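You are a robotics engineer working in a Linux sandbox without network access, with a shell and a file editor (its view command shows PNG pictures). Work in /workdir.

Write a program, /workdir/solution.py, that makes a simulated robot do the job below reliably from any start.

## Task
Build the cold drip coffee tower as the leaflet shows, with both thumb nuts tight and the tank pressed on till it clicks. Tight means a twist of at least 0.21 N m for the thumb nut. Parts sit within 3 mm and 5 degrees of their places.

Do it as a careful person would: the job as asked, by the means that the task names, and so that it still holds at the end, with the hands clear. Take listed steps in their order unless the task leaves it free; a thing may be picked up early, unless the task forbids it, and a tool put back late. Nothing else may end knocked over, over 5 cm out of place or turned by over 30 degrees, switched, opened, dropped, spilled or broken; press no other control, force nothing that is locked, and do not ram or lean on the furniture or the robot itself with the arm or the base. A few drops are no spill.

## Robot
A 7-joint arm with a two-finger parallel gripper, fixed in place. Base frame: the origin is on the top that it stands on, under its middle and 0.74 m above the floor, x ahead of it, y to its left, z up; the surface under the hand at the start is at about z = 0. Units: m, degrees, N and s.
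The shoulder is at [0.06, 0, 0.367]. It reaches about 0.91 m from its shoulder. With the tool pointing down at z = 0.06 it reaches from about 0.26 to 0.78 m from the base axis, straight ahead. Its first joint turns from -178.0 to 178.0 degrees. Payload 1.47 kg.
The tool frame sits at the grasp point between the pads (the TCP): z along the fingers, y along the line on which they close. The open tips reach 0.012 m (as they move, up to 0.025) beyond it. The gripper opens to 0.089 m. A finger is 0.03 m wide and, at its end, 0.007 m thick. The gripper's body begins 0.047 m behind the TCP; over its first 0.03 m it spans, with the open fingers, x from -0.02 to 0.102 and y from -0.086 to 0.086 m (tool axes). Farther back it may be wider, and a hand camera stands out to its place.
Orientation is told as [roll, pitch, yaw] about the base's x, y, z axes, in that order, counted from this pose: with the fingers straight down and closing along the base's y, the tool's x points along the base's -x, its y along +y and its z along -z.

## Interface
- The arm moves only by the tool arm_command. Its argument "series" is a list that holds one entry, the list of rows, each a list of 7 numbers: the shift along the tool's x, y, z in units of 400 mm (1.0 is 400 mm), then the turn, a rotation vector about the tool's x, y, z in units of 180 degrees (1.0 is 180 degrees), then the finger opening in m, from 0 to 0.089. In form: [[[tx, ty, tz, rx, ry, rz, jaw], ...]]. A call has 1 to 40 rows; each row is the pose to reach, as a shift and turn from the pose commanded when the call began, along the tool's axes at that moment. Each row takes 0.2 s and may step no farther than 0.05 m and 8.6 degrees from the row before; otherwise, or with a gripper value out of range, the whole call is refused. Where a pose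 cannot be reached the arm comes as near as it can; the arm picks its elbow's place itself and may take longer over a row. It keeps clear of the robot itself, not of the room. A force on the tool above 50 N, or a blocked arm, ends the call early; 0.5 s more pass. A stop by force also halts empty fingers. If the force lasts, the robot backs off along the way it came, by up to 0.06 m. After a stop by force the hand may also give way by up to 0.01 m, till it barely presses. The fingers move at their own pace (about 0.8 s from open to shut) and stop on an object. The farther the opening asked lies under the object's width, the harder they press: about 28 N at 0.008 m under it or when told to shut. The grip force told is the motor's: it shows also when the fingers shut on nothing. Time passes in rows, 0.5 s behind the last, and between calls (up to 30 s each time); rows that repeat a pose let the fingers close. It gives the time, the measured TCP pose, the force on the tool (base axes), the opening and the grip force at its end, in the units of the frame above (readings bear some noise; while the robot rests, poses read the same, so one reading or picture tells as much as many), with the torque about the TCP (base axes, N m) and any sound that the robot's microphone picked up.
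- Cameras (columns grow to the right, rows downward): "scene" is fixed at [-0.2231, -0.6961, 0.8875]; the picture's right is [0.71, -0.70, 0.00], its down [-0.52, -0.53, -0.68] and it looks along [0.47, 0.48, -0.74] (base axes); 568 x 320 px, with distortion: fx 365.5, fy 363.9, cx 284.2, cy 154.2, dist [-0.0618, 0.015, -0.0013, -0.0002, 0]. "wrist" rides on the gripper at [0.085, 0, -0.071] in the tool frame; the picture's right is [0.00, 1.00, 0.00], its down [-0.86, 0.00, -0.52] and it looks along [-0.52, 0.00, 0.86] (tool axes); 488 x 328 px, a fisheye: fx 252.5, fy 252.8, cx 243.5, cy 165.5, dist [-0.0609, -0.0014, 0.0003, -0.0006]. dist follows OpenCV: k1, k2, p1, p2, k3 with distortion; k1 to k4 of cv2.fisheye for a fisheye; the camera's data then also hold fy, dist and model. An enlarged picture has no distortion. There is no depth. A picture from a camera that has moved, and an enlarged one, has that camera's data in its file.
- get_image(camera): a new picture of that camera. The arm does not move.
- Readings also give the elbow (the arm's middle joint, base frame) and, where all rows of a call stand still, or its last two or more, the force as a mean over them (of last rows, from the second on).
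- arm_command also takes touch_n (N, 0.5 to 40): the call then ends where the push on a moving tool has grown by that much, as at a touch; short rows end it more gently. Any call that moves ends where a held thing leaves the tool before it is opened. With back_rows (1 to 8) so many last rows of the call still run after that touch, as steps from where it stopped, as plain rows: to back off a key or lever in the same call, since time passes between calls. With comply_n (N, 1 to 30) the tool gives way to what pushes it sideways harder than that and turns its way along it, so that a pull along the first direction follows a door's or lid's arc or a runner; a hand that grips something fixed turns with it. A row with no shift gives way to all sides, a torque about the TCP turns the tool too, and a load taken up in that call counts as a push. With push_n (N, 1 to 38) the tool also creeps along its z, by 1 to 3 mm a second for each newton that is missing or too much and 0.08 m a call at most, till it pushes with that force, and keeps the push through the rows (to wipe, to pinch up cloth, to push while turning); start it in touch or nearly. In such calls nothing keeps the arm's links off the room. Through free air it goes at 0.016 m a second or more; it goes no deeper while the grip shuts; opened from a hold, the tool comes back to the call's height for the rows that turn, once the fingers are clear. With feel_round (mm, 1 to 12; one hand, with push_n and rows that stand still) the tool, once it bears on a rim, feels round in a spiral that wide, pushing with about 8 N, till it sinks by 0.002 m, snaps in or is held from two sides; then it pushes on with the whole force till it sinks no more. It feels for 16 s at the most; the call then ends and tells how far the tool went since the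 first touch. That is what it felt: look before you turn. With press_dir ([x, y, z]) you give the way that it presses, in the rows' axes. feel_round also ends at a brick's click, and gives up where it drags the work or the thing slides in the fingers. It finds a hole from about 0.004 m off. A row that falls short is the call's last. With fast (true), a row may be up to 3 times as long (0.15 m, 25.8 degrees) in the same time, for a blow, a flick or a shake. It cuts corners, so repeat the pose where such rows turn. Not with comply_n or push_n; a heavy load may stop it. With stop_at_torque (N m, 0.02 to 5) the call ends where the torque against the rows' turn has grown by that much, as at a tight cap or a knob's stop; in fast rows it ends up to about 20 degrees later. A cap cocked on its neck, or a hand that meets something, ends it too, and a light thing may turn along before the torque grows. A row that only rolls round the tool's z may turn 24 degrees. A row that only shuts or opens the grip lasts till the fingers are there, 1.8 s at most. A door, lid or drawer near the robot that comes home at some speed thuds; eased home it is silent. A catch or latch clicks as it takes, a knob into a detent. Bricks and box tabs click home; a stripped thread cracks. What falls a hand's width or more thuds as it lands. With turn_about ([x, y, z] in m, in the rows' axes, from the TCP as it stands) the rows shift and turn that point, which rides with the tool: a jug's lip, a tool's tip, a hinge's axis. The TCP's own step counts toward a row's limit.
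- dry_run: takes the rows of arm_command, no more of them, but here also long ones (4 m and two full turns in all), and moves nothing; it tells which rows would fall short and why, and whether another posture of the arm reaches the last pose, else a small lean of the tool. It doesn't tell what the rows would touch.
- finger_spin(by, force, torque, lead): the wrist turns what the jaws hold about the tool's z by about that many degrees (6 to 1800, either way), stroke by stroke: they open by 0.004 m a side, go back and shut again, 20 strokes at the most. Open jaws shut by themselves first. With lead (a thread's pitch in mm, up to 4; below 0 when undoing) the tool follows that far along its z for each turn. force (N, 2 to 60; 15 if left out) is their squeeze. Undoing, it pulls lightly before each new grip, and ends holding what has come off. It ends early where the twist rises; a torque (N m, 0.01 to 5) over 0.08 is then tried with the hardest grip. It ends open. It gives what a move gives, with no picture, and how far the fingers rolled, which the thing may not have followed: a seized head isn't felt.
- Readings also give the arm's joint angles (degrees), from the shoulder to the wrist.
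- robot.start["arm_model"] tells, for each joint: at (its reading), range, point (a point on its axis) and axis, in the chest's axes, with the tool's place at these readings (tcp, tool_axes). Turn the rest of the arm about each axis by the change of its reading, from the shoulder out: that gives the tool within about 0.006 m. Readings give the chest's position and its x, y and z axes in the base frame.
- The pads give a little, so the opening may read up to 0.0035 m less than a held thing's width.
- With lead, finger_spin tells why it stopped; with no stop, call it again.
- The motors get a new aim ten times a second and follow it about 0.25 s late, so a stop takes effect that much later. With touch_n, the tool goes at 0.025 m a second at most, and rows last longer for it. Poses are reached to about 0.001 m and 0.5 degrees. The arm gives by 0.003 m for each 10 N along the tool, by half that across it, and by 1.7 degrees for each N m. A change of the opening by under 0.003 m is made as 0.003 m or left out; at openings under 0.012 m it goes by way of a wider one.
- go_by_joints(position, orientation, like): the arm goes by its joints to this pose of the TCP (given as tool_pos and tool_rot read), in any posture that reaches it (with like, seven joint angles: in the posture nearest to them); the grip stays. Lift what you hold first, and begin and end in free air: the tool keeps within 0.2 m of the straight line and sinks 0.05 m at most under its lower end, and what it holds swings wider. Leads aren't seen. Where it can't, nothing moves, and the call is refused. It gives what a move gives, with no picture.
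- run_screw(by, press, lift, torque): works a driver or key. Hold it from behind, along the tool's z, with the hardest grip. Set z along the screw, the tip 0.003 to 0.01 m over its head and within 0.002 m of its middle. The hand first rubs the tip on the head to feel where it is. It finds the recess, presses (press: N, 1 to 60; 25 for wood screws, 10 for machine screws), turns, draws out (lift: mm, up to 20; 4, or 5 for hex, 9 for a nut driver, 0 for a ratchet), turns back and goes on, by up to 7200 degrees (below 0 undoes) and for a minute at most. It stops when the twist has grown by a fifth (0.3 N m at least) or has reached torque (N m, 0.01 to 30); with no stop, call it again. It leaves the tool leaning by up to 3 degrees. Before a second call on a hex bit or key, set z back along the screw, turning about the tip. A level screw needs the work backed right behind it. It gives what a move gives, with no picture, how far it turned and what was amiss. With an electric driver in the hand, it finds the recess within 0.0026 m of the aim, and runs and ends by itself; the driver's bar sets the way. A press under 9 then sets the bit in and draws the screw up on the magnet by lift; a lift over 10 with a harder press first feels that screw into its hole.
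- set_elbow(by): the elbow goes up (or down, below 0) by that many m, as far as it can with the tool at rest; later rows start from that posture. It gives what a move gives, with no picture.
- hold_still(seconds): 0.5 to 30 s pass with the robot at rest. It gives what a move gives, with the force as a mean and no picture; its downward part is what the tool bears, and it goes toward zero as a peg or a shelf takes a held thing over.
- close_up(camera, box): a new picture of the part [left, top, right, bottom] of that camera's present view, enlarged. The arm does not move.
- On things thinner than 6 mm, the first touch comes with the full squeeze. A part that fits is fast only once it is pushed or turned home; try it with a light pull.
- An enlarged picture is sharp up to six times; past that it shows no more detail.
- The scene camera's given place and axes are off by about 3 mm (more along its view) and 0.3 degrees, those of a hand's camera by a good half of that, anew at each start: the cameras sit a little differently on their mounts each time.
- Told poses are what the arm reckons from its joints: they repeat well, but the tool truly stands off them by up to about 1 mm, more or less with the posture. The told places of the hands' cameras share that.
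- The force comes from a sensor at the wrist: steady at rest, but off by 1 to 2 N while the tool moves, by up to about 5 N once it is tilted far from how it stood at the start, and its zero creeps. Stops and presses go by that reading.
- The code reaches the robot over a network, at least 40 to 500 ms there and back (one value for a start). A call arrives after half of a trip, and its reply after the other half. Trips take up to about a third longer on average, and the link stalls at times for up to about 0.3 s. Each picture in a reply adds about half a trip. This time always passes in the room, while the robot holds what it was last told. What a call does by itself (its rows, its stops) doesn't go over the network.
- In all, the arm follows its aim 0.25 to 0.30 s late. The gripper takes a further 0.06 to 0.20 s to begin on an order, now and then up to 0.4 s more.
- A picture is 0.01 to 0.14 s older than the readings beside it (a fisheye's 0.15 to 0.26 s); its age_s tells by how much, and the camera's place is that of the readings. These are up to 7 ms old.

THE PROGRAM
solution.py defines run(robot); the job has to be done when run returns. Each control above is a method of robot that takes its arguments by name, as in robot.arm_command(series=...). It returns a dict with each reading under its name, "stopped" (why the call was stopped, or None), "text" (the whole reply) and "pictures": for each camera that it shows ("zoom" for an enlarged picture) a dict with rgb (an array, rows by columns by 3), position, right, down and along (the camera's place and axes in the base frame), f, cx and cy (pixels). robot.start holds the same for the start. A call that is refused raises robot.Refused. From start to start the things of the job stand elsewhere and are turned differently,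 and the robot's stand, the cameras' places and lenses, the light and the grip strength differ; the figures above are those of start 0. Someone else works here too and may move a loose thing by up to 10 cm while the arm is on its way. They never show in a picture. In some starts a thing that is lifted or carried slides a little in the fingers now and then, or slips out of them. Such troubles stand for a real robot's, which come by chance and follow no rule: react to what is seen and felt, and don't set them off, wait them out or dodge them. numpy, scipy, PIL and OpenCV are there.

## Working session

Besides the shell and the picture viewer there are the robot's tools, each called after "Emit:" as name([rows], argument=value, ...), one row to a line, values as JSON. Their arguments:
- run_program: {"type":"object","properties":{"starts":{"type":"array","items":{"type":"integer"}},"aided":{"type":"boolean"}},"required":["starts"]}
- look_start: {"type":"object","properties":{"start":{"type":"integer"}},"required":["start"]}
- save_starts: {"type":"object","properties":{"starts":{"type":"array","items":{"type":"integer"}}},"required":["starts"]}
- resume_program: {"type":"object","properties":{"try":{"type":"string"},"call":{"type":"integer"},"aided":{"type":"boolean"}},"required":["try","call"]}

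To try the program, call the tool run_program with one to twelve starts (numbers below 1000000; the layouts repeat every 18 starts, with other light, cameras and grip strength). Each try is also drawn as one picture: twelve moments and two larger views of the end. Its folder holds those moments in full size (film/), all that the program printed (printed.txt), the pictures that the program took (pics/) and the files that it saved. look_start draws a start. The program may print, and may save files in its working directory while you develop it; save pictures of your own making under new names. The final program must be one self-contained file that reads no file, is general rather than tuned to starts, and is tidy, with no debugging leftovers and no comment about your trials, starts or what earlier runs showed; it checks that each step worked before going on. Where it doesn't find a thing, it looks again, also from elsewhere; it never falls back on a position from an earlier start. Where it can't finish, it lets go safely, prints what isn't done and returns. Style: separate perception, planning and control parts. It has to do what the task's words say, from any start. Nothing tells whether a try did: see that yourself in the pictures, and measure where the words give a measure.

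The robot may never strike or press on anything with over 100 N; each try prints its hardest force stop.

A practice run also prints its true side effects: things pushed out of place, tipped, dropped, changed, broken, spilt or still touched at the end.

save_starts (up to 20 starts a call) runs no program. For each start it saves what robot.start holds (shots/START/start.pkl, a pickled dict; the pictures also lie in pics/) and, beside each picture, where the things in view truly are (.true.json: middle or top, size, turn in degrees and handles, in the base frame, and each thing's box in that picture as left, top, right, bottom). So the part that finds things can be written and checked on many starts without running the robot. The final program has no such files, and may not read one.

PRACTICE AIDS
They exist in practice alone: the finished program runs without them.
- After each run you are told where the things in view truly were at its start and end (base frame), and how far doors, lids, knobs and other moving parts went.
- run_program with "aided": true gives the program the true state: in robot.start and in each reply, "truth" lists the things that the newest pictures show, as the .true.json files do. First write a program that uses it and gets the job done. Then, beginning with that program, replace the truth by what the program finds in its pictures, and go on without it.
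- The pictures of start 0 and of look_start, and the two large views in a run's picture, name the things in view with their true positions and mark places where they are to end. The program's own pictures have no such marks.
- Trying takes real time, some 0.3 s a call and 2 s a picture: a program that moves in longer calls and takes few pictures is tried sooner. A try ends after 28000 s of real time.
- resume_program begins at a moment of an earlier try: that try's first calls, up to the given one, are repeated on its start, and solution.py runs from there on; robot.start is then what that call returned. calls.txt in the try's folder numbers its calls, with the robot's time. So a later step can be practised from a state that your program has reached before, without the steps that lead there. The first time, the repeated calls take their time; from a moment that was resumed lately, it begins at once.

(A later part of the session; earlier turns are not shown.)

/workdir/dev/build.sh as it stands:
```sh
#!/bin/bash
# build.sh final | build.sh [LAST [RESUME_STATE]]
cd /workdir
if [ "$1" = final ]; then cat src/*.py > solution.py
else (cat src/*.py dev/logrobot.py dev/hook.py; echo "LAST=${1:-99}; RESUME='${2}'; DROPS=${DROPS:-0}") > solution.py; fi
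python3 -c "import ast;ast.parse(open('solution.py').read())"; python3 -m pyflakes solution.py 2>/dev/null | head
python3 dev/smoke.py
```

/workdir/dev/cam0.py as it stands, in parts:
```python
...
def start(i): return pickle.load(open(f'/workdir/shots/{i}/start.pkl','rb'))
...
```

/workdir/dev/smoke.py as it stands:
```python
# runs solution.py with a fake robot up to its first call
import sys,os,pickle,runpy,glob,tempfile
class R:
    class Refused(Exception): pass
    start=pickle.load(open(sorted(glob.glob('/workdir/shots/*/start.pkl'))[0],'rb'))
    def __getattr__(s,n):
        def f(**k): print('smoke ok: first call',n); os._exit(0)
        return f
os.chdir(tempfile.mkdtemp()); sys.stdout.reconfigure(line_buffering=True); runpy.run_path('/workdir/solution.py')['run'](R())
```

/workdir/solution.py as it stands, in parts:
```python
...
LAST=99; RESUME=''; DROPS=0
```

```bash
cd /workdir; sed -n 541,562p runs/032_start174/log.txt | sed -e "s/{'series.*}/arm/" -e "s/{'position.*}/joints/" | cut -c1-140; dev/build.sh 8 /workdir/runs/032_start163/end.pkl; cat >> solution.py <<'E'
_run2=run
def run(robot):
    global RESUME,LAST
    if robot.start['time_s']<750: RESUME='/workdir/runs/032_start174/end.pkl'; LAST=5
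    _run2(robot)
E
tail -7 solution.py
```

```text
# RECOVER Trouble the arm was stopped: stopped in row 1: the held thing left the tool; the commanded pose is now the measured one
385 [1001] hold_still {'seconds': 0.5} 643.1 [0.1991, -0.3339, 0.1127] [0.1, -0.2, 105.0] [-0.1, -0.7, -0.4] [0.11, -0.02, -0.01] 0.002 0.1 
386 [1002] arm_command arm 644.5 [0.1991, -0.3339, 0.1127] [0.1, -0.2, 105.0] [0.0, -0.6, -0.3] [0.1, -0.01, -0.01] 0.0241 0.0 [-64.1, 7.5, 
387 [1003] arm_command arm 645.6 [0.1985, -0.3333, 0.1289] [0.1, -0.1, 105.1] [0.2, -0.8, -0.1] [0.13, 0.02, -0.01] 0.0241 0.0 [-63.9, 4.0, 
388 [1004] arm_command arm 646.8 [0.1986, -0.3332, 0.2092] [0.1, 0.0, 105.1] [0.0, -1.0, -0.3] [0.14, -0.01, -0.01] 0.0241 0.1 [-63.3, -9.7,
389 [1005] arm_command arm 648.9 [0.1986, -0.3332, 0.2089] [0.1, -0.2, 105.1] [0.1, -0.7, -0.3] [0.11, 0.02, -0.01] 0.0888 0.0 [-63.3, -9.6,
390 [1006] go_by_joints joints 651.7 [0.1469, -0.3562, 0.3299] [-0.1, 15.0, 22.8] [0.2, 0.1, 0.0] [-0.02, 0.02, 0.01] 0.0888 0.1 [-68.5, -20
391 [1007] hold_still {'seconds': 0.5} 653.0 [0.1469, -0.3561, 0.3294] [-0.1, 15.0, 22.9] [0.3, 0.0, 0.0] [0.01, 0.04, 0.0] 0.0888 0.1 [-68.
392 [1008] get_image {'camera': 'wrist'} 
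393 [1010] go_by_joints joints 656.6 [0.2218, -0.3872, 0.3301] [0.3, 14.9, 112.7] [0.2, -0.2, 0.0] [0.03, 0.01, 0.0] 0.0888 0.2 [-65.9, -19.
394 [1010] hold_still {'seconds': 0.5} 657.9 [0.2217, -0.3871, 0.3296] [0.3, 14.9, 112.6] [0.2, -0.3, -0.2] [0.04, 0.02, 0.0] 0.0888 0.1 [-6
395 [1011] get_image {'camera': 'wrist'} 
396 [1013] go_by_joints joints 661.4 [0.253, -0.3124, 0.33] [0.1, 15.1, -157.2] [0.2, -1.8, -0.2] [0.26, 0.02, 0.07] 0.0888 0.1 [-62.6, -20.
397 [1014] hold_still {'seconds': 0.5} 662.7 [0.2528, -0.3125, 0.33] [0.0, 15.1, -157.3] [0.2, -1.6, -0.1] [0.24, 0.02, 0.07] 0.0888 0.0 [-6
398 [1014] get_image {'camera': 'wrist'} 
# guess 1.5s 2 False tank [271.2, -426.9, 27.7] t90.0 y71.1 d119
399 [1019] go_by_joints joints 667.9 [0.2856, -0.4548, 0.2698] [0.1, 15.0, 116.1] [-0.1, -0.6, 0.3] [0.09, 0.0, 0.01] 0.0888 0.1 [-68.0, 2.0
400 [1019] hold_still {'seconds': 0.5} 669.3 [0.2855, -0.4548, 0.27] [0.1, 15.0, 116.2] [0.1, -0.5, 0.1] [0.08, 0.02, 0.0] 0.0888 0.1 [-68.0
401 [1020] close_up {'camera': 'wrist', 'box': [183.622, 108.935, 296.209, 220.597]} 
# d120 identify 1.6s [271.0, -427.0, 28.0] tank [269.9, -428.3, 27.7] t90.0 y71.8 ev0.00
# guess 0.3s 1 False  d121
# guess 1.0s 1 True stem filter [229.9, -284.9, 11.3] t97.0 y56.6 d122
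smoke ok: first call arm_command
    _R.note('END'); _pk.dump(dict(world=_world(_B.world),start=_START,error=_B.camera.error,tint=_B.camera.tint,jaw=_B.arm.jaw),open('end.pkl','wb'))
LAST=8; RESUME='/workdir/runs/032_start163/end.pkl'; DROPS=0
_run2=run
def run(robot):
    global RESUME,LAST
    if robot.start['time_s']<750: RESUME='/workdir/runs/032_start174/end.pkl'; LAST=5
    _run2(robot)
```

Emit:
resume_program(try="032_start174", call=391, aided=true)

```text
start 174: the program ran to its end; ended at 5104 s after 2515 calls; force stops 0; side effects: none; picture: runs/033_start174/film.png
truly, at the start (base frame, m): drip tower base middle [0.315, -0.185, 0.122], turned -92.0 degrees; long sleeve middle [0.42, 0.205, 0.063], turned -87.0 degrees; short sleeve middle [0.405, -0.08, 0.038], turned -121.0 degrees; rod collar middle [0.218, 0.258, 0.004], turned 24.0 degrees; long sleeve middle [0.424, 0.135, 0.063], turned -87.0 degrees; short sleeve middle [0.446, -0.254, 0.038], turned -28.0 degrees; rod collar middle [0.641, 0.069, 0.004], turned -85.0 degrees; wide hole shelf middle [0.171, 0.061, 0.025], turned -75.0 degrees; small hole shelf middle [0.256, 0.083, 0.025], turned -75.0 degrees; small carafe middle [0.395, -0.522, 0.037], turned -83.0 degrees; grounds cup middle [0.009, -0.279, 0.033], turned 122.0 degrees; stem filter middle [0.199, -0.333, 0.038], turned -171.0 degrees; drip valve middle [0.19, -0.605, 0.02], turned -171.0 degrees; tank lid middle [0.394, -0.632, 0.015], turned 108.0 degrees; thumb nut middle [0.396, 0.274, 0.008], turned -160.0 degrees; thumb nut middle [0.493, 0.194, 0.008], turned -127.0 degrees
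truly, at the end (base frame, m): drip tower base middle [0.315, -0.185, 0.122], turned -92.0 degrees; long sleeve middle [0.317, -0.115, 0.074], turned -113.0 degrees; short sleeve middle [0.405, -0.08, 0.038], turned -121.0 degrees; rod collar middle [0.218, 0.258, 0.004], turned 24.0 degrees; long sleeve middle [0.313, -0.255, 0.074], turned -103.0 degrees; short sleeve middle [0.446, -0.254, 0.038], turned -28.0 degrees; rod collar middle [0.641, 0.069, 0.004], turned -85.0 degrees; wide hole shelf middle [0.315, -0.186, 0.132], turned -92.0 degrees; small hole shelf middle [0.256, 0.083, 0.025], turned -75.0 degrees; small carafe middle [0.314, -0.186, 0.059], turned -85.0 degrees; grounds cup middle [0.314, -0.186, 0.142], turned 164.0 degrees; stem filter middle [0.12, -0.301, 0.011], turned -49.0 degrees; drip valve middle [0.19, -0.605, 0.02], turned -171.0 degrees; tank lid middle [0.394, -0.632, 0.015], turned 108.0 degrees; thumb nut middle [0.396, 0.274, 0.008], turned -160.0 degrees; thumb nut middle [0.493, 0.194, 0.008], turned -127.0 degrees
Trying again: the stem filter is not to be found.
Trying again: the stem filter is not to be found.
Trying again: the stem filter is not to be found.
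Trying again: the stem filter is not to be found.
Trying again: the stem filter is not to be found.
Trying again: the stem filter is not to be found.
Trying again: the stem filter is not to be found.
Trying again: the stem filter is not to be found.
Trying again: the stem filter is not to be found.
Trying again: the stem filter is not to be found.
Trying again: the stem filter is not to be found.
Trying again: the stem filter is not to be found.
Trying again: the stem filter is not to be found.
Trying again: the stem filter is not to be found.
Trying again: the stem filter is not to be found.
Trying again: the stem filter is not to be found.
Trying again: the stem filter is not to be found.
Trying again: the stem filter is not to be found.
Trying again: the stem filter is not to be found.
Trying again: the stem filter is not to be found.
Trying again: the stem filter is not to be found.
Trying again: the stem filter is not to be found.
Stopped: the stem filter could not be built in. Not built in: stem filter, short sleeve, short sleeve, small-hole shelf, collar, collar, thumb nut, thumb nut, drip valve, tank, lid.
```

Emit:
resume_program(try="032_start163", call=599, aided=true)

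```text
start 163: the program ran to its end; ended at 994 s after 119 calls; force stops 2, the hardest at 50 N; side effects: none; picture: runs/034_start163/film.png
truly, at the start (base frame, m): drip tower base middle [0.268, -0.253, 0.122], turned -88.0 degrees; long sleeve middle [0.418, 0.098, 0.063], turned -90.0 degrees; short sleeve middle [0.497, 0.067, 0.038], turned -150.0 degrees; rod collar middle [0.384, 0.19, 0.004], turned 113.0 degrees; long sleeve middle [0.417, 0.028, 0.063], turned -90.0 degrees; short sleeve middle [0.403, -0.016, 0.048], turned -65.0 degrees; wide hole shelf middle [0.183, 0.011, 0.025], turned -97.0 degrees; small hole shelf middle [0.27, 0.0, 0.025], turned -97.0 degrees; small carafe middle [0.033, -0.344, 0.037], turned 152.0 degrees; grounds cup middle [0.405, -0.412, 0.033], turned 94.0 degrees; stem filter middle [0.216, -0.513, 0.038], turned 172.0 degrees; drip valve middle [0.217, -0.619, 0.02], turned 151.0 degrees; tank lid middle [0.278, -0.716, 0.015], turned -158.0 degrees; thumb nut middle [0.418, -0.319, 0.008], turned -134.0 degrees; thumb nut middle [0.37, 0.102, 0.018], turned 132.0 degrees; water tank middle [0.331, -0.51, 0.028], turned -142.0 degrees
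truly, at the end (base frame, m): drip tower base middle [0.267, -0.254, 0.122], turned -87.0 degrees; rod collar middle [0.384, 0.19, 0.004], turned 113.0 degrees; short sleeve middle [0.27, -0.324, 0.174], turned -108.0 degrees; rod collar middle [0.546, -0.075, 0.004], turned -88.0 degrees; wide hole shelf middle [0.267, -0.255, 0.132], turned 93.0 degrees; small hole shelf middle [0.267, -0.255, 0.217], turned 93.0 degrees; small carafe middle [0.267, -0.255, 0.059], turned -176.0 degrees; grounds cup middle [0.267, -0.256, 0.142], turned 82.0 degrees; drip valve middle [0.217, -0.619, 0.02], turned 151.0 degrees; tank lid middle [0.278, -0.716, 0.015], turned -158.0 degrees; thumb nut middle [0.418, -0.319, 0.008], turned -134.0 degrees; thumb nut middle [0.37, 0.102, 0.018], turned 131.0 degrees; water tank middle [0.331, -0.51, 0.028], turned -142.0 degrees; leaflet middle [0.58, -0.327, 0.133], turned -90.0 degrees; shelf rest middle [0.227, 0.005, 0.01], turned -97.0 degrees; parts board middle [0.384, -0.007, 0.013], turned -91.0 degrees
The tower is built.
```

```bash
cd /workdir; sed -e "s/{'position.*}/joints/" runs/034_start163/log.txt | grep -v "close_up\|get_image\|hold_still" | cut -c1-250 | head -90
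```

```text
# === STEP 8 small-hole shelf call 0
# move 3.3s small-hole shelf [234.2, -12.1, 25.0] t0.0 y72.1 hold F0/0 room 60.0 spot None
# DRAG [0.0106 0.0333 0.    ]
1 [7] arm_command {'series': '1 rows->[-0.0, 0.0, 0.0, 0.0, 0.0, -0.0, 18.0]'} 836.3 [0.3512, -0.0212, 0.2885] [0.0, -0.1, 175.9] [-0.3, 0.3, 0.0] [-0.04, -0.04, -0.01] 0.018 0.1 [-3.9, -33.7, -0.3, 153.7, -0.2, 60.1, 0.1] mean force: [-0.33, 0.27, 0
2 [9] go_by_joints joints 839.2 [0.3893, -0.0242, 0.4199] [0.0, -0.1, 175.9] [-0.3, 0.2, 0.3] [-0.04, -0.05, -0.01] 0.018 0.1 [-3.8, -29.0, -0.4, 128.7, -0.2, 80.3, 0.0] 
3 [10] go_by_joints joints 841.4 [0.2528, 0.0466, 0.1747] [0.0, 0.0, -107.7] [-0.4, 0.2, 0.2] [-0.03, -0.07, 0.0] 0.018 0.0 [56.7, -68.4, -59.9, 176.4, -58.8, 70.2, -18.9] 
# d001 _sight w1.37 ev0.94 len0.79 d [1.1, -0.1, 0.0] 0.2deg small-hole shelf [235.3, -12.2, 25.0] t0.0 y72.3  TRUE [('small hole shelf', [0.235, -0.012, 0.025], 180)]
6 [14] arm_command {'series': '2 rows->[0.3, 0.9, 80.0, 0.0, 0.0, -0.2, 18.0]', 'touch_n': 5} 846.8 [0.2538, 0.0457, 0.0944] [0.0, 0.0, -107.4] [-0.2, -0.1, 0.4] [0.0, -0.04, -0.01] 0.018 0.0 [70.3, -48.5, -89.1, 175.1, -84.8, 48.7, -8.8] 
7 [15] arm_command {'series': '1 rows->[0.0, -0.0, 22.0, 0.0, -0.0, -0.0, 18.0]', 'touch_n': 5} 848.3 [0.2542, 0.0462, 0.073] [0.0, 0.0, -107.4] [-0.2, 0.0, 0.4] [-0.01, -0.03, 0.0] 0.018 0.0 [79.3, -46.4, -99.9, 172.9, -93.1, 45.6, -3.2] 
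# d002 _sight w1.35 ev0.91 len0.66 d [1.1, 0.0, 0.1] 0.2deg small-hole shelf [235.2, -12.1, 25.1] t0.0 y72.3  TRUE [('small hole shelf', [0.235, -0.012, 0.025], 180)]
10 [18] arm_command {'series': '1 rows->[0.0, 0.0, 0.0, 0.0, -0.0, -0.0, 0.0]'} 851.3 [0.2541, 0.0463, 0.0731] [0.0, 0.0, -107.4] [-0.3, 0.0, 0.5] [-0.01, -0.04, -0.01] 0.0 22.1 [79.2, -46.5, -99.9, 172.9, -93.1, 45.6, -3.2] mean force: [-0.27, 0.08,
11 [20] arm_command {'series': '13 rows->[0.1, -0.0, 18.0, 0.0, -0.0, 0.0, 0.0]', 'touch_n': 3} 854.5 [0.2539, 0.0461, 0.0544] [0.0, 0.0, -107.4] [-0.3, 0.0, 0.1] [0.0, -0.04, -0.01] 0.0 22.1 [86.2, -47.9, -108.8, 170.8, -100.3, 45.5, 1.3] 
12 [21] arm_command {'series': '5 rows->[0.0, 0.0, 7.0, 0.0, 0.0, 0.0, 0.0]', 'touch_n': 3} 855.6 [0.2539, 0.046, 0.0543] [0.0, 0.0, -107.4] [-0.1, -0.1, 0.2] [0.0, -0.02, 0.0] 0.0 22.5 [86.2, -47.9, -108.8, 170.8, -100.3, 45.5, 1.3] stopped in row 2
13 [22] arm_command {'series': '1 rows->[0.0, 0.0, 2.0, 0.0, 0.0, 0.0, 0.0]'} 856.4 [0.2539, 0.0459, 0.0542] [0.0, 0.0, -107.4] [-1.0, -1.5, 7.4] [-0.02, -0.03, -0.02] 0.0 21.8 [86.3, -47.9, -108.8, 170.8, -100.4, 45.5, 1.4] 
14 [24] arm_command {'series': '9 rows->[35.0, 0.1, -0.0, 0.0, 0.0, 0.0, 0.0]', 'touch_n': 15} 857.5 [0.2543, 0.0488, 0.0544] [0.0, 0.0, -107.4] [-0.3, 0.2, 0.2] [-0.03, -0.04, -0.01] 0.0 22.2 [87.1, -48.1, -108.7, 170.6, -100.1, 45.8, 2.0] stops so 
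15 [25] arm_command {'series': '4 rows->[0.0, -0.0, -120.5, 0.0, 0.0, 0.0, 0.0]'} 858.9 [0.2546, 0.0491, 0.1753] [0.2, 0.2, -107.4] [-0.2, 0.1, 0.1] [-0.01, -0.04, -0.01] 0.0 22.2 [56.4, -66.3, -58.7, 176.3, -57.5, 68.1, -19.6] stops so far: 1, the h
16 [26] arm_command {'series': '1 rows->[0.0, -0.0, 0.0, 0.0, 0.0, 0.0, 89.0]'} 860.9 [0.2545, 0.049, 0.1751] [0.0, 0.1, -107.4] [-0.2, 0.2, 0.0] [-0.03, -0.05, 0.0] 0.0888 0.0 [56.6, -66.1, -58.9, 176.1, -57.5, 68.1, -19.6] mean force: [-0.18, 0.05,
17 [29] go_by_joints joints 863.7 [0.3896, -0.0247, 0.4205] [0.0, 0.2, 175.9] [-0.6, -0.2, 0.2] [0.02, -0.09, -0.01] 0.0888 0.0 [-3.5, -29.2, -0.6, 128.9, -0.3, 80.1, 0.1] stops so far: 1, the hardest at 50 N
18 [30] go_by_joints joints 865.0 [0.3771, -0.0839, 0.3485] [0.0, -0.2, 141.4] [-0.6, -0.1, 0.4] [-0.01, -0.09, 0.01] 0.0888 0.1 [-13.4, -28.6, -1.2, 140.1, -0.6, 68.6, 24.3] stops so far: 1, the hardest at 50 N
21 [32] go_by_joints joints 868.5 [0.4122, 0.0394, 0.3486] [0.0, 0.2, -173.5] [-0.3, 0.1, 0.2] [-0.02, -0.06, 0.0] 0.0888 0.0 [6.3, -23.4, 0.0, 136.2, 0.0, 66.9, -0.2] stops so far: 1, the hardest at 50 N
24 [34] go_by_joints joints 871.2 [0.3494, 0.1524, 0.3493] [0.4, 0.0, -128.4] [-0.4, 0.3, 0.2] [-0.04, -0.06, -0.01] 0.0888 0.1 [27.3, -29.0, 0.6, 140.4, -0.1, 68.5, -23.8] stops so far: 1, the hardest at 50 N
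# guess 0.5s 1 False small-hole shelf [236.0, -9.7, 24.9] t0.0 y71.8 d003
27 [38] go_by_joints joints 875.5 [0.3518, -0.0155, 0.2889] [0.0, -0.2, 176.9] [-0.3, 0.1, 0.3] [-0.01, -0.03, -0.01] 0.0888 0.1 [-2.8, -33.5, -0.2, 153.5, -0.2, 60.2, 0.2] stops so far: 1, the hardest at 50 N
# d004 identify 1.3s [236.0, -10.0, 25.0] small-hole shelf [235.2, -9.6, 24.9] t0.0 y72.1 ev0.00
# move 3.1s small-hole shelf [235.2, -9.6, 25.0] t0.0 y72.1 hold F0/0 room 60.0 spot None
# DRAG [0.0115 0.0331 0.    ]
30 [47] arm_command {'series': '1 rows->[-0.0, 0.0, 0.0, 0.0, -0.0, 0.0, 18.0]'} 882.7 [0.3518, -0.0156, 0.2888] [0.0, -0.2, 176.9] [-0.2, 0.2, 0.1] [-0.03, -0.03, -0.01] 0.0184 0.1 [-2.8, -33.5, -0.3, 153.5, -0.2, 60.2, 0.2] mean force: [-0.28, 0.19
31 [49] go_by_joints joints 886.1 [0.2539, 0.0487, 0.1746] [-0.1, -0.1, -109.2] [-0.4, 0.1, 0.1] [-0.01, -0.06, -0.01] 0.018 0.1 [58.7, -69.1, -61.1, 175.8, -59.7, 71.3, -16.1] stops so far: 1, the hardest at 50 N
# d005 _sight w1.34 ev0.92 len0.79 d [1.1, 0.3, -0.1] 0.2deg small-hole shelf [236.3, -9.3, 24.9] t0.0 y72.3  TRUE [('small hole shelf', [0.236, -0.009, 0.025], 180)]
34 [53] arm_command {'series': '2 rows->[0.7, 0.8, 80.0, 0.0, 0.0, -0.2, 18.0]', 'touch_n': 5} 891.5 [0.2552, 0.0486, 0.0952] [-0.1, -0.2, -109.2] [-0.6, 0.2, 0.2] [-0.05, -0.08, 0.0] 0.018 0.1 [71.8, -50.8, -89.5, 174.6, -85.0, 51.2, -6.0] stops so 
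35 [54] arm_command {'series': '1 rows->[0.0, 0.0, 22.0, -0.0, 0.0, 0.0, 18.0]', 'touch_n': 5} 893.0 [0.255, 0.0486, 0.0733] [-0.1, -0.1, -109.2] [-0.6, 0.2, 0.3] [-0.03, -0.08, -0.01] 0.018 0.0 [79.9, -48.9, -100.0, 172.6, -93.3, 48.1, -0.9] stops s
# d006 _sight w1.33 ev0.91 len0.67 d [1.1, 0.6, 0.2] 0.2deg small-hole shelf [236.3, -9.1, 25.2] t0.0 y72.3  TRUE [('small hole shelf', [0.236, -0.009, 0.025], 180)]
38 [57] arm_command {'series': '1 rows->[0.0, 0.0, 0.0, -0.0, 0.0, 0.0, 0.0]'} 895.9 [0.255, 0.0486, 0.0732] [-0.1, -0.1, -109.2] [-0.3, 0.3, 0.3] [-0.05, -0.04, -0.01] 0.0 21.2 [79.9, -48.9, -100.1, 172.6, -93.4, 48.1, -0.9] mean force: [-0.42, 0.23
39 [59] arm_command {'series': '13 rows->[0.3, -0.1, 18.0, -0.0, -0.0, 0.0, 0.0]', 'touch_n': 3} 899.2 [0.2547, 0.049, 0.0553] [-0.1, -0.1, -109.1] [-0.4, 0.3, 0.2] [-0.05, -0.07, 0.0] 0.0 21.7 [86.2, -50.0, -108.1, 170.6, -100.0, 47.8, 3.1] stops so
40 [60] arm_command {'series': '5 rows->[0.0, -0.0, 7.0, -0.0, 0.0, 0.0, 0.0]', 'touch_n': 3} 900.4 [0.2546, 0.049, 0.0544] [-0.1, -0.1, -109.1] [-0.2, 0.1, 0.3] [-0.01, -0.03, -0.01] 0.0 22.0 [86.5, -50.0, -108.5, 170.5, -100.3, 47.8, 3.3] stops so 
41 [61] arm_command {'series': '1 rows->[0.0, -0.0, 2.0, -0.0, 0.0, 0.0, 0.0]'} 901.2 [0.2546, 0.0489, 0.0542] [-0.1, -0.1, -109.1] [-1.8, -1.1, 7.6] [-0.02, -0.1, -0.03] 0.0 22.1 [86.5, -50.0, -108.6, 170.5, -100.5, 47.7, 3.4] stops so far: 1, the h
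42 [62] arm_command {'series': '9 rows->[35.0, 0.1, -0.0, -0.0, 0.0, 0.0, 0.0]', 'touch_n': 15} 902.3 [0.2552, 0.0513, 0.0546] [-0.1, -0.1, -109.2] [-0.2, 0.1, 0.3] [-0.03, -0.04, 0.0] 0.0 20.7 [87.3, -50.3, -108.4, 170.3, -100.2, 48.0, 4.0] stops so
43 [63] arm_command {'series': '4 rows->[-0.2, -0.2, -120.3, -0.0, 0.0, -0.0, 0.0]'} 903.8 [0.255, 0.0514, 0.1747] [0.0, 0.0, -109.2] [-0.3, -0.1, -0.1] [0.0, -0.05, -0.01] 0.0 20.9 [58.5, -66.9, -59.9, 175.8, -58.5, 69.1, -16.2] stops so far: 2, the
44 [65] arm_command {'series': '1 rows->[0.0, 0.0, 0.0, -0.0, 0.0, -0.0, 89.0]'} 905.5 [0.2551, 0.0514, 0.1744] [-0.1, -0.1, -109.2] [-0.4, 0.2, 0.0] [-0.03, -0.06, -0.01] 0.0888 0.0 [58.7, -66.8, -60.1, 175.7, -58.5, 69.1, -16.2] mean force: [-0.55,
45 [67] go_by_joints joints 908.5 [0.3526, -0.017, 0.2893] [0.0, -0.5, 176.9] [-0.4, 0.2, 0.0] [-0.03, -0.06, 0.0] 0.0888 0.1 [-2.8, -33.2, -0.4, 153.2, -0.2, 60.5, 0.1] stops so far: 2, the hardest at 50 N
46 [68] go_by_joints joints 909.8 [0.3815, -0.0791, 0.3494] [0.2, 0.0, 142.3] [-0.3, 0.2, 0.1] [-0.04, -0.03, 0.0] 0.0888 0.0 [-13.5, -28.1, -0.2, 139.6, -0.3, 68.6, 24.2] stops so far: 2, the hardest at 50 N
49 [70] go_by_joints joints 912.5 [0.4146, 0.0456, 0.3494] [0.0, 0.1, -172.3] [-0.4, 0.0, 0.0] [0.0, -0.06, -0.01] 0.0888 0.1 [6.9, -22.7, 0.4, 135.6, 0.2, 67.0, -0.4] stops so far: 2, the hardest at 50 N
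52 [73] go_by_joints joints 915.2 [0.3502, 0.1571, 0.3491] [0.0, -0.1, -127.7] [-0.1, 0.3, 0.2] [-0.05, -0.01, -0.01] 0.0888 0.0 [27.8, -28.3, 0.6, 139.9, 0.2, 68.5, -24.1] stops so far: 2, the hardest at 50 N
# guess 0.3s 1 False small-hole shelf [237.1, -7.9, 24.9] t0.0 y71.7 d007
55 [76] go_by_joints joints 919.4 [0.3527, -0.0126, 0.2889] [0.0, -0.2, 177.6] [-0.2, 0.3, 0.3] [-0.05, -0.01, -0.01] 0.0888 0.1 [-2.2, -33.5, -0.3, 153.5, -0.1, 60.1, 0.1] stops so far: 2, the hardest at 50 N
# d008 identify 1.0s [237.0, -8.0, 25.0] small-hole shelf [236.0, -8.4, 24.8] t0.0 y72.2 ev0.00
# move 0.1s small-hole shelf [236.0, -8.4, 25.0] t0.0 y72.2 hold 0 room 60.0 spot None
58 [80] arm_command {'series': '1 rows->[-0.0, -0.0, -0.0, -0.0, 0.0, 0.0, 76.0]'} 922.9 [0.3526, -0.0127, 0.2889] [-0.1, -0.2, 177.6] [-0.1, 0.3, 0.3] [-0.05, -0.01, -0.01] 0.076 0.0 [-2.2, -33.5, -0.3, 153.5, -0.1, 60.1, 0.1] mean force: [-0.24, 0.
59 [83] go_by_joints joints 925.7 [0.4137, 0.0444, 0.3481] [0.0, 0.2, -172.7] [-0.1, 0.0, 0.2] [-0.01, -0.01, -0.01] 0.076 0.2 [6.4, -22.9, 0.7, 136.0, 0.3, 66.8, -0.4] stops so far: 2, the hardest at 50 N
60 [85] go_by_joints joints 928.5 [0.2662, -0.0105, 0.1623] [0.0, 0.0, -107.7] [-0.2, 0.4, 0.2] [-0.06, -0.02, -0.01] 0.076 0.1 [38.0, -56.5, -58.6, 176.2, -56.5, 58.5, -38.1] stops so far: 2, the hardest at 50 N
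# d009 _sight w1.26 ev0.83 len0.90 d [1.2, 0.5, -0.3] 0.1deg small-hole shelf [237.2, -7.9, 24.7] t0.0 y-107.7  TRUE [('small hole shelf', [0.237, -0.007, 0.025], 180)]
63 [89] arm_command {'series': '3 rows->[-6.9, -27.9, 80.0, 0.0, 0.0, -0.1, 76.0]', 'touch_n': 5} 934.2 [0.2378, -0.0088, 0.0822] [0.0, 0.0, -107.8] [-0.4, 0.2, 0.1] [-0.04, -0.05, -0.01] 0.076 0.1 [51.0, -28.8, -87.0, 178.4, -84.1, 29.0, -24.6] stop
64 [90] arm_command {'series': '1 rows->[0.0, -0.0, 22.0, 0.0, -0.0, 0.0, 76.0]', 'touch_n': 5} 935.7 [0.2376, -0.0082, 0.0604] [0.0, 0.0, -107.7] [-0.4, 0.4, 0.3] [-0.06, -0.04, -0.01] 0.076 0.2 [74.3, -25.2, -110.0, 174.1, -97.2, 23.8, -11.9] stops
# d010 _sight w1.25 ev0.84 len0.83 d [1.0, 0.5, -0.7] 0.2deg small-hole shelf [236.9, -7.9, 24.3] t0.0 y-107.6  TRUE [('small hole shelf', [0.237, -0.007, 0.025], 180)]
67 [93] arm_command {'series': '7 rows->[-0.1, -0.2, 18.0, -0.0, -0.0, -0.1, 76.0]', 'touch_n': 5} 939.5 [0.2373, -0.0084, 0.0418] [0.0, 0.0, -107.8] [-0.5, 0.2, -0.1] [-0.04, -0.08, -0.02] 0.076 0.0 [81.5, -34.0, -119.7, 171.3, -106.9, 30.5, -5.8] s
68 [94] arm_command {'series': '1 rows->[0.0, 0.0, 0.0, -0.0, 0.0, -0.0, 46.0]'} 940.7 [0.2373, -0.0086, 0.0417] [0.0, 0.0, -107.8] [-0.5, 0.1, 0.0] [-0.04, -0.08, 0.0] 0.058 28.0 [81.5, -34.0, -119.8, 171.3, -106.9, 30.6, -5.8] mean force: [-0.53, 0
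# d011 _gripped w1.26 ev0.91 len0.73 d [-0.2, 0.5, 0.0] 0.1deg small-hole shelf [237.6, -7.6, 25.0] t0.0 y-107.6  TRUE [('small hole shelf', [0.238, -0.007, 0.025], 179)]
# d012 _fit_slid w1.25 ev0.91 len0.73 d [0.0, 0.1, 0.2] 0.9deg small-hole shelf [237.7, -7.5, 25.2] t0.9 y-107.6  TRUE [('small hole shelf', [0.238, -0.007, 0.025], 179)]
71 [97] arm_command {'series': '1 rows->[-0.0, 0.0, -18.0, -0.0, 0.0, -0.0, 46.0]'} 943.1 [0.2371, -0.0087, 0.0605] [-0.1, 0.0, -107.8] [-0.3, 0.1, -0.1] [-0.03, -0.04, -0.02] 0.058 27.5 [74.0, -25.2, -109.7, 174.2, -97.1, 23.9, -12.0] stops so far: 
72 [98] arm_command {'series': '1 rows->[-0.0, 0.0, -22.0, -0.0, 0.0, -0.0, 46.0]'} 944.0 [0.2373, -0.0081, 0.0825] [-0.1, 0.0, -107.8] [-0.5, 0.1, -0.4] [-0.03, -0.07, -0.02] 0.058 27.6 [47.5, -19.6, -80.1, 179.2, -77.7, 19.8, -27.3] stops so far: 2
73 [99] arm_command {'series': '3 rows->[7.8, 29.0, -80.0, -0.0, 0.0, -0.0, 46.0]'} 945.3 [0.2672, -0.0098, 0.1628] [-0.1, 0.0, -107.8] [-0.8, 0.3, -0.3] [-0.05, -0.1, -0.01] 0.058 27.9 [35.8, -53.3, -55.3, 176.4, -53.2, 55.4, -40.0] stops so far: 2,
# d013 _fit_held w1.25 ev0.88 len0.73 d [-0.1, -0.3, 0.0] 0.0deg small-hole shelf [267.4, -8.8, 145.8] t0.0 y-107.6  TRUE [('small hole shelf', [0.268, -0.009, 0.146], 179)]
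# d014 _fit_slid w1.29 ev0.92 len0.72 d [0.1, 0.1, 0.0] 1.2deg small-hole shelf [267.6, -8.5, 145.8] t1.2 y-107.5  TRUE [('small hole shelf', [0.268, -0.009, 0.146], 179)]
# d015 _fit_held w1.27 ev0.91 len0.73 d [0.0, -0.0, -0.0] 0.0deg small-hole shelf [267.6, -8.4, 146.0] t0.9 y-107.5  TRUE [('small hole shelf', [0.268, -0.009, 0.146], 179)]
# in hand [0.9, -0.4, 22.1] [-0.002, 0.0, -1.0]
76 [106] go_by_joints joints 950.1 [0.353, -0.0128, 0.2893] [0.0, 0.1, 177.3] [-0.1, 0.5, 0.2] [-0.07, -0.02, -0.02] 0.058 27.6 [-2.4, -33.6, -0.1, 153.6, 0.0, 59.9, 0.2] stops so far: 2, the hardest at 50 N
77 [109] go_by_joints joints 952.7 [0.2665, -0.2532, 0.2946] [0.0, 0.0, 92.7] [-0.1, 0.2, -0.1] [-0.04, 0.0, -0.02] 0.058 27.4 [-49.8, -26.2, -0.9, 147.5, -0.5, 58.7, 37.0] stops so far: 2, the hardest at 50 N
78 [110] arm_command {'series': '2 rows->[0.0, 40.0, 0.0, -0.0, -0.0, 0.0, 46.0]'} 953.8 [0.2261, -0.2553, 0.2947] [0.0, 0.0, 92.6] [-0.2, 0.3, 0.0] [-0.04, -0.03, -0.01] 0.058 28.1 [-52.1, -31.3, -4.5, 151.1, -2.7, 60.2, 32.7] stops so far: 2, the h
83 [115] arm_command {'series': '3 rows->[-0.0, -80.0, -0.0, -0.0, -0.0, 0.0, 46.0]'} 957.5 [0.3057, -0.2524, 0.2952] [0.0, 0.0, 92.7] [-0.5, 0.2, -0.2] [-0.03, -0.06, 0.0] 0.058 27.8 [-47.4, -20.7, 1.6, 143.0, 0.6, 57.7, 41.1] stops so far: 2, the h
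# d016 _sight_seat w1.20 ev0.73 len0.54 d [-0.6, 0.5, -1.0] 0.1deg base [265.9, -254.0, 120.6] t0.0 y93.0  TRUE [('drip tower base', [0.267, -0.254, 0.122], 0), ('wide hole shelf', [0.267, -0.255, 0.132], 0)]
# d017 _sight_seat w1.43 ev0.95 len0.08 d [1.0, -0.4, 0.3] 0.1deg rods [266.8, -254.5, 122.0] t0.0 y92.9  TRUE [('drip tower base', [0.267, -0.254, 0.122], 0), ('wide hole shelf', [0.267, -0.255, 0.132], 0)]
# d018 _fit_held w1.27 ev0.89 len0.73 d [-0.0, 0.2, 0.0] 0.0deg small-hole shelf [306.5, -253.3, 278.1] t0.2 y92.9  TRUE [('small hole shelf', [0.306, -0.253, 0.278], 179)]
# d019 _fit_slid w1.28 ev0.90 len0.72 d [-0.0, 0.2, -0.4] 1.2deg small-hole shelf [306.5, -253.3, 277.7] t1.2 y92.9  TRUE [('small hole shelf', [0.306, -0.253, 0.278], 179)]
# d020 _fit_held w1.30 ev0.91 len0.73 d [-0.0, 0.1, -0.0] 0.0deg small-hole shelf [306.5, -253.5, 278.3] t1.0 y92.8  TRUE [('small hole shelf', [0.306, -0.253, 0.278], 179)]
# in hand [0.9, -0.4, 22.1] [-0.002, 0.0, -1.0]
89 [122] arm_command {'series': '1 rows->[-0.1, 39.6, -0.4, -0.0, -0.0, -0.0, 46.0]'} 961.5 [0.2658, -0.2535, 0.2951] [0.0, 0.0, 92.7] [-0.4, 0.1, -0.2] [-0.02, -0.06, -0.01] 0.058 28.2 [-49.2, -26.3, -1.6, 147.5, -0.8, 58.8, 37.1] stops so far: 2, t
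90 [124] arm_command {'series': '1 rows->[0.0, -0.0, 24.9, -0.0, -0.0, -0.0, 46.0]', 'touch_n': 4} 964.0 [0.267, -0.2544, 0.2706] [0.1, 0.0, 92.7] [-0.4, 0.2, 0.0] [-0.03, -0.07, -0.01] 0.058 27.6 [-49.1, -23.9, -1.7, 149.9, -0.9, 54.0, 37.2] stops s
92 [126] arm_command {'series': '3 rows->[0.0, -0.0, 3.1, -0.0, -0.0, -0.0, 46.0]', 'touch_n': 8} 966.4 [0.2667, -0.2539, 0.2675] [0.1, 0.0, 92.7] [-0.5, 0.4, -0.1] [-0.07, -0.07, -0.01] 0.058 27.3 [-49.0, -23.6, -1.7, 150.2, -0.9, 53.4, 37.2] stops 
93 [127] arm_command {'series': '2 rows->[0.0, -0.0, 1.5, -0.0, -0.0, -0.0, 46.0]', 'touch_n': 8} 967.4 [0.267, -0.2542, 0.2663] [0.0, 0.0, 92.7] [-0.3, 0.2, 0.0] [-0.03, -0.02, 0.0] 0.058 27.8 [-49.0, -23.5, -1.8, 150.4, -0.9, 53.2, 37.2] stops so f
94 [128] arm_command {'series': '2 rows->[0.0, -0.0, 1.5, -0.0, -0.0, -0.0, 46.0]', 'touch_n': 8} 968.5 [0.2666, -0.2538, 0.2645] [0.1, 0.0, 92.7] [-0.6, 0.1, -0.1] [-0.02, -0.1, -0.01] 0.058 27.9 [-49.0, -23.4, -1.8, 150.6, -0.9, 52.9, 37.2] stops s
95 [129] arm_command {'series': '2 rows->[0.0, -0.0, 1.5, -0.0, -0.0, -0.0, 46.0]', 'touch_n': 8} 969.6 [0.2666, -0.2539, 0.2635] [0.0, 0.0, 92.7] [-0.5, 0.3, -0.1] [-0.04, -0.08, 0.0] 0.058 27.8 [-49.0, -23.3, -1.8, 150.7, -0.9, 52.6, 37.2] stops so
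96 [131] arm_command {'series': '2 rows->[0.0, -0.0, 1.5, -0.0, -0.0, -0.0, 46.0]', 'touch_n': 8} 970.6 [0.2667, -0.2536, 0.262] [0.0, 0.0, 92.7] [-0.5, 0.2, -0.2] [-0.04, -0.08, 0.0] 0.058 27.8 [-49.0, -23.2, -1.8, 150.9, -0.9, 52.3, 37.2] stops so 
97 [132] arm_command {'series': '2 rows->[0.0, -0.0, 1.5, -0.0, -0.0, -0.0, 46.0]', 'touch_n': 8} 971.7 [0.2665, -0.2537, 0.2597] [0.0, 0.0, 92.7] [-0.5, 0.1, 0.0] [-0.03, -0.08, -0.02] 0.058 27.9 [-49.0, -22.9, -1.8, 151.1, -0.9, 51.8, 37.2] stops s
98 [133] arm_command {'series': '2 rows->[0.0, -0.0, 1.5, -0.0, -0.0, -0.0, 46.0]', 'touch_n': 8} 972.7 [0.2666, -0.254, 0.2584] [0.0, 0.0, 92.7] [-0.5, 0.2, -0.1] [-0.03, -0.07, -0.01] 0.058 28.2 [-49.0, -22.8, -1.8, 151.2, -0.9, 51.6, 37.2] stops s
# past True -7.1 [-0.05 -0.02 -0.12] [ 0.   -0.02  0.  ]
# d021 _fit_held w1.26 ev0.85 len0.73 d [-0.0, 0.2, 0.0] 0.0deg small-hole shelf [267.4, -254.8, 241.4] t0.2 y92.9  TRUE [('small hole shelf', [0.267, -0.255, 0.242], 179)]
# d022 _fit_slid w1.27 ev0.86 len0.73 d [-0.0, -0.0, 0.2] 0.6deg small-hole shelf [267.4, -255.0, 241.6] t0.8 y92.8  TRUE [('small hole shelf', [0.267, -0.255, 0.242], 179)]
# d023 _fit_held w1.27 ev0.86 len0.73 d [-0.0, 0.1, 0.0] 0.0deg small-hole shelf [267.4, -255.0, 241.6] t1.0 y92.9  TRUE [('small hole shelf', [0.267, -0.255, 0.242], 179)]
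# in hand [0.9, -0.4, 22.1] [-0.002, 0.0, -1.0]
101 [137] arm_command {'series': '4 rows->[0.0, -0.0, 5.0, -0.0, -0.0, -0.0, 46.0]', 'touch_n': 8} 976.0 [0.2668, -0.2539, 0.2535] [0.0, 0.0, 92.7] [-0.3, 0.0, 0.1] [0.0, -0.04, -0.01] 0.058 27.9 [-49.0, -22.2, -1.8, 151.7, -0.9, 50.6, 37.2] stops so
```

```bash
cd /workdir; grep -n "^#" runs/033_start174/log.txt | grep -v "something\|identify.*\] $" | cut -c1-200 | head -60
```

```text
1:# === STEP 5 stem filter call 0
11:# guess 0.3s 1 False  d001
12:# guess 0.3s 1 False  d002
13:# guess 0.9s 1 True stem filter [231.4, -287.7, 11.4] t97.0 y61.6 d003
62:# guess 0.6s 1 False  d008
63:# guess 0.6s 1 False  d009
64:# guess 1.6s 1 True stem filter [-64.8, 403.5, 11.4] t97.0 y13.7 d010
74:# d012 identify 1.3s [356.0, -277.0, 27.0] short sleeve [329.3, -276.0, 20.9] t105.5 y-5.1 ev0.00
114:# guess 0.6s 1 False  d015
115:# guess 0.6s 1 False  d016
116:# guess 1.4s 1 True stem filter [-62.8, 277.0, 11.3] t97.0 y-21.3 d017
137:# RECOVER Trouble the stem filter is not to be found
148:# guess 0.3s 1 False  d022
149:# guess 0.3s 1 False  d023
150:# guess 1.0s 1 True stem filter [244.7, -327.3, 11.3] t97.0 y-38.1 d024
164:# d027 identify 1.4s [362.0, -99.0, 27.0] short sleeve [338.3, -100.5, 32.4] t90.0 y-1.5 ev0.00
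198:# guess 0.6s 1 False  d029
199:# guess 0.6s 1 False  d030
200:# guess 1.7s 1 True  d031
242:# guess 0.6s 1 False  d035
243:# guess 0.5s 1 False  d036
244:# guess 1.3s 1 True stem filter [-65.8, 403.7, 11.4] t97.0 y15.4 d037
263:# RECOVER Trouble the stem filter is not to be found
274:# guess 0.3s 1 False  d042
275:# guess 0.3s 1 False  d043
276:# guess 0.9s 1 True stem filter [244.5, -328.0, 11.3] t97.0 y-37.2 d044
290:# d047 identify 1.2s [362.0, -99.0, 27.0] short sleeve [338.3, -100.5, 32.3] t90.0 y178.6 ev0.00
326:# guess 0.5s 1 False  d049
327:# guess 0.5s 1 False  d050
328:# guess 1.5s 1 True  d051
371:# guess 0.5s 1 False  d055
372:# guess 0.5s 1 False  d056
373:# guess 1.4s 1 True stem filter [-66.5, 402.0, 11.4] t97.0 y18.2 d057
383:# d059 identify 1.4s [356.0, -277.0, 27.0] short sleeve [328.3, -276.0, 15.6] t98.3 y-3.3 ev0.00
390:# RECOVER Trouble the stem filter is not to be found
400:# guess 0.3s 1 False  d062
401:# guess 0.3s 1 False  d063
402:# guess 0.9s 1 True stem filter [244.8, -327.1, 11.3] t97.0 y-37.8 d064
411:# d066 identify 1.4s [271.0, -273.0, 27.0] short sleeve [292.7, -277.0, 32.4] t90.0 y-1.5 ev0.00
416:# d067 identify 1.1s [362.0, -100.0, 27.0] short sleeve [338.3, -100.5, 32.4] t90.0 y178.5 ev0.00
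452:# guess 0.6s 1 False  d069
453:# guess 0.6s 1 False  d070
454:# guess 1.6s 1 True  d071
497:# guess 0.6s 1 False  d075
498:# guess 0.6s 1 False  d076
499:# guess 1.5s 1 True stem filter [-58.4, 291.5, 11.3] t97.0 y-2.4 d077
513:# RECOVER Trouble the stem filter is not to be found
524:# guess 0.3s 1 False  d082
525:# guess 0.3s 1 False  d083
526:# guess 0.9s 1 True stem filter [230.8, -287.1, 11.4] t97.0 y60.9 d084
531:# d085 identify 1.2s [231.0, -287.0, 11.0] stem filter [228.4, -285.6, 11.2] t97.0 y57.4 ev0.00
532:# move 10.4s stem filter [228.4, -285.6, 11.4] t97.0 y57.4 hold F0/0 room 22.8 spot None
533:# DRAG [-0.0697 -0.006   0.    ]
538:# d086 _sight w1.11 ev0.88 len0.35 d [0.5, 0.8, 0.2] 2.3deg stem filter [228.9, -284.7, 11.6] t94.7 y56.9  TRUE [('stem filter', [0.229, -0.285, 0.011], 97)]
543:# d087 _sight w1.10 ev0.89 len0.34 d [0.2, 0.6, -1.2] 2.4deg stem filter [228.7, -285.0, 10.2] t94.8 y56.5  TRUE [('stem filter', [0.229, -0.285, 0.011], 97)]
560:# guess 0.3s 1 False  d088
561:# guess 0.3s 1 False  d089
562:# guess 0.8s 1 True stem filter [183.7, -276.1, 11.3] t97.0 y93.6 d090
607:# guess 0.6s 1 False  d095
608:# guess 0.5s 1 False  d096
```

```bash
cd /workdir; grep "^14 \|^42 " runs/034_start163/log.txt | cut -c1-900; grep -n "^#" runs/033_start174/log.txt | awk -F: '$1>530' | grep -v "something\|identify.*\] $\|False  d\|short sleeve" | cut -c1-200 | head -50
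```

```text
14 [24] arm_command {'series': '9 rows->[35.0, 0.1, -0.0, 0.0, 0.0, 0.0, 0.0]', 'touch_n': 15} 857.5 [0.2543, 0.0488, 0.0544] [0.0, 0.0, -107.4] [-0.3, 0.2, 0.2] [-0.03, -0.04, -0.01] 0.0 22.2 [87.1, -48.1, -108.7, 170.6, -100.1, 45.8, 2.0] stops so far: 1, the hardest at 50 N | stopped in row 3: the force on the tool passed its limit at 50 N (the readings are from after the stop); the commanded pose is now the measured one
42 [62] arm_command {'series': '9 rows->[35.0, 0.1, -0.0, -0.0, 0.0, 0.0, 0.0]', 'touch_n': 15} 902.3 [0.2552, 0.0513, 0.0546] [-0.1, -0.1, -109.2] [-0.2, 0.1, 0.3] [-0.03, -0.04, 0.0] 0.0 20.7 [87.3, -50.3, -108.4, 170.3, -100.2, 48.0, 4.0] stops so far: 2, the hardest at 50 N | stopped in row 3: the force on the tool passed its limit at 50 N (the readings are from after the stop); the commanded pose is now the measured one
531:# d085 identify 1.2s [231.0, -287.0, 11.0] stem filter [228.4, -285.6, 11.2] t97.0 y57.4 ev0.00
532:# move 10.4s stem filter [228.4, -285.6, 11.4] t97.0 y57.4 hold F0/0 room 22.8 spot None
533:# DRAG [-0.0697 -0.006   0.    ]
538:# d086 _sight w1.11 ev0.88 len0.35 d [0.5, 0.8, 0.2] 2.3deg stem filter [228.9, -284.7, 11.6] t94.7 y56.9  TRUE [('stem filter', [0.229, -0.285, 0.011], 97)]
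543:# d087 _sight w1.10 ev0.89 len0.34 d [0.2, 0.6, -1.2] 2.4deg stem filter [228.7, -285.0, 10.2] t94.8 y56.5  TRUE [('stem filter', [0.229, -0.285, 0.011], 97)]
562:# guess 0.8s 1 True stem filter [183.7, -276.1, 11.3] t97.0 y93.6 d090
609:# guess 1.3s 1 True stem filter [-65.9, 403.8, 11.4] t97.0 y16.2 d097
662:# guess 1.6s 1 True  d104
686:# guess 1.0s 1 True stem filter [180.9, -276.9, 11.3] t97.0 y87.8 d110
738:# guess 1.5s 1 True stem filter [-65.1, 400.7, 11.4] t97.0 y13.4 d117
792:# guess 1.5s 1 True stem filter [-63.5, 281.0, 11.4] t97.0 y-18.2 d124
811:# RECOVER Trouble the stem filter is not to be found
824:# guess 1.0s 1 True stem filter [180.7, -277.1, 11.3] t97.0 y87.0 d131
829:# d132 identify 1.0s [181.0, -277.0, 11.0] stem filter [182.6, -277.6, 11.5] t97.0 y92.3 ev0.00
830:# move 2.3s stem filter [182.6, -277.6, 11.4] t97.0 y92.3 hold F14/0 room 43.6 spot stem filter [120.0, -300.0, 11.4] t97.0 y-168.7
835:# d133 _sight w1.00 ev0.78 len0.35 d [0.5, 0.8, -0.5] 1.5deg stem filter [183.2, -276.7, 10.9] t98.5 y92.2  TRUE [('stem filter', [0.183, -0.277, 0.011], 97)]
840:# d134 _sight w0.93 ev0.75 len0.34 d [0.5, 0.3, -0.2] 0.7deg stem filter [183.1, -277.2, 11.2] t97.7 y92.5  TRUE [('stem filter', [0.183, -0.277, 0.011], 97)]
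845:# d135 _gripped REJECT ev0.56 len0.29 d [0.0, 0.0, 0.0] 0.0deg stem filter [183.1, -277.2, 11.8] t97.7 y92.5  TRUE [('stem filter', [0.183, -0.277, 0.011], 97)]
846:# d136 tipped w0.77 ev0.71 len0.30 d [0.1, 0.2, -3.2] 1.8deg stem filter [183.2, -277.1, 8.6] t95.9 y92.5  TRUE [('stem filter', [0.183, -0.277, 0.011], 97)]
847:# d137 tipped w0.77 ev0.73 len0.30 d [0.1, 0.6, 3.5] 3.0deg stem filter [183.2, -276.7, 2.3] t100.7 y92.5  TRUE [('stem filter', [0.183, -0.277, 0.011], 97)]
853:# d138 _fit_held w0.89 ev0.77 len0.30 d [0.1, -0.2, -0.1] 0.0deg stem filter [182.8, -275.5, 132.1] t97.7 y92.5  TRUE [('stem filter', [0.183, -0.275, 0.131], 97)]
854:# d139 tipped w0.94 ev0.81 len0.30 d [0.1, 0.1, -2.0] 0.2deg stem filter [182.7, -275.2, 130.2] t97.5 y92.5  TRUE [('stem filter', [0.183, -0.275, 0.131], 97)]
855:# d140 tipped w1.02 ev0.68 len0.31 d [-0.6, 10.0, -6.5] 12.8deg stem filter [182.0, -265.2, 112.7] t84.9 y92.5 
856:# d141 _fit_held w0.93 ev0.83 len0.30 d [0.1, -0.0, -0.0] 0.0deg stem filter [182.8, -275.2, 129.0] t95.9 y92.5  TRUE [('stem filter', [0.183, -0.275, 0.131], 97)]
857:# in hand [68.8, -0.2, 9.4] [-0.992, 0.001, 0.124]
861:# d142 _fit_held w0.90 ev0.78 len0.29 d [0.2, 0.1, -0.1] 0.0deg stem filter [119.6, -300.9, 115.3] t96.9 y-169.0  TRUE [('stem filter', [0.12, -0.301, 0.115], 96)]
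862:# d143 tipped w0.98 ev0.68 len0.30 d [-8.0, -1.9, -15.5] 8.9deg stem filter [111.4, -302.9, 99.9] t88.0 y-169.0  TRUE [('stem filter', [0.12, -0.301, 0.115], 96)]
863:# d144 tipped w1.01 ev0.67 len0.31 d [-10.6, -2.2, -8.9] 12.3deg stem filter [108.8, -303.2, 93.5] t84.6 y-169.0 
864:# d145 _fit_held w0.95 ev0.84 len0.30 d [0.0, 0.1, -0.0] 0.0deg stem filter [119.3, -300.9, 112.2] t95.1 y-169.0  TRUE [('stem filter', [0.12, -0.301, 0.115], 96)]
865:# in hand [68.8, -0.2, 9.4] [-0.992, 0.001, 0.124]
883:# guess 0.8s 1 True  d148
926:# guess 1.6s 1 True stem filter [-58.4, 291.1, 11.3] t97.0 y-2.2 d154
977:# guess 1.5s 1 True stem filter [-66.2, 403.7, 11.4] t97.0 y15.5 d161
1005:# guess 1.0s 1 True  d168
1054:# guess 1.6s 1 True  d174
1099:# guess 1.4s 1 True stem filter [-66.1, 401.1, 11.4] t97.0 y18.1 d180
1118:# RECOVER Trouble the stem filter is not to be found
1130:# guess 0.9s 1 True  d187
1179:# guess 1.6s 1 True  d193
1224:# guess 1.6s 1 True stem filter [165.3, 374.0, 11.3] t97.0 y-95.9 d199
1238:# RECOVER Trouble the stem filter is not to be found
1251:# guess 1.0s 1 True  d206
1298:# guess 1.5s 1 True stem filter [-65.7, 403.8, 11.4] t97.0 y16.5 d212
1351:# guess 1.5s 1 True  d219
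1363:# RECOVER Trouble the stem filter is not to be found
1376:# guess 1.0s 1 True  d225
1423:# guess 1.5s 1 True stem filter [-65.6, 403.6, 11.4] t97.0 y15.6 d231
1475:# guess 1.6s 1 True  d238
1487:# RECOVER Trouble the stem filter is not to be found
1500:# guess 1.0s 1 True  d244
```

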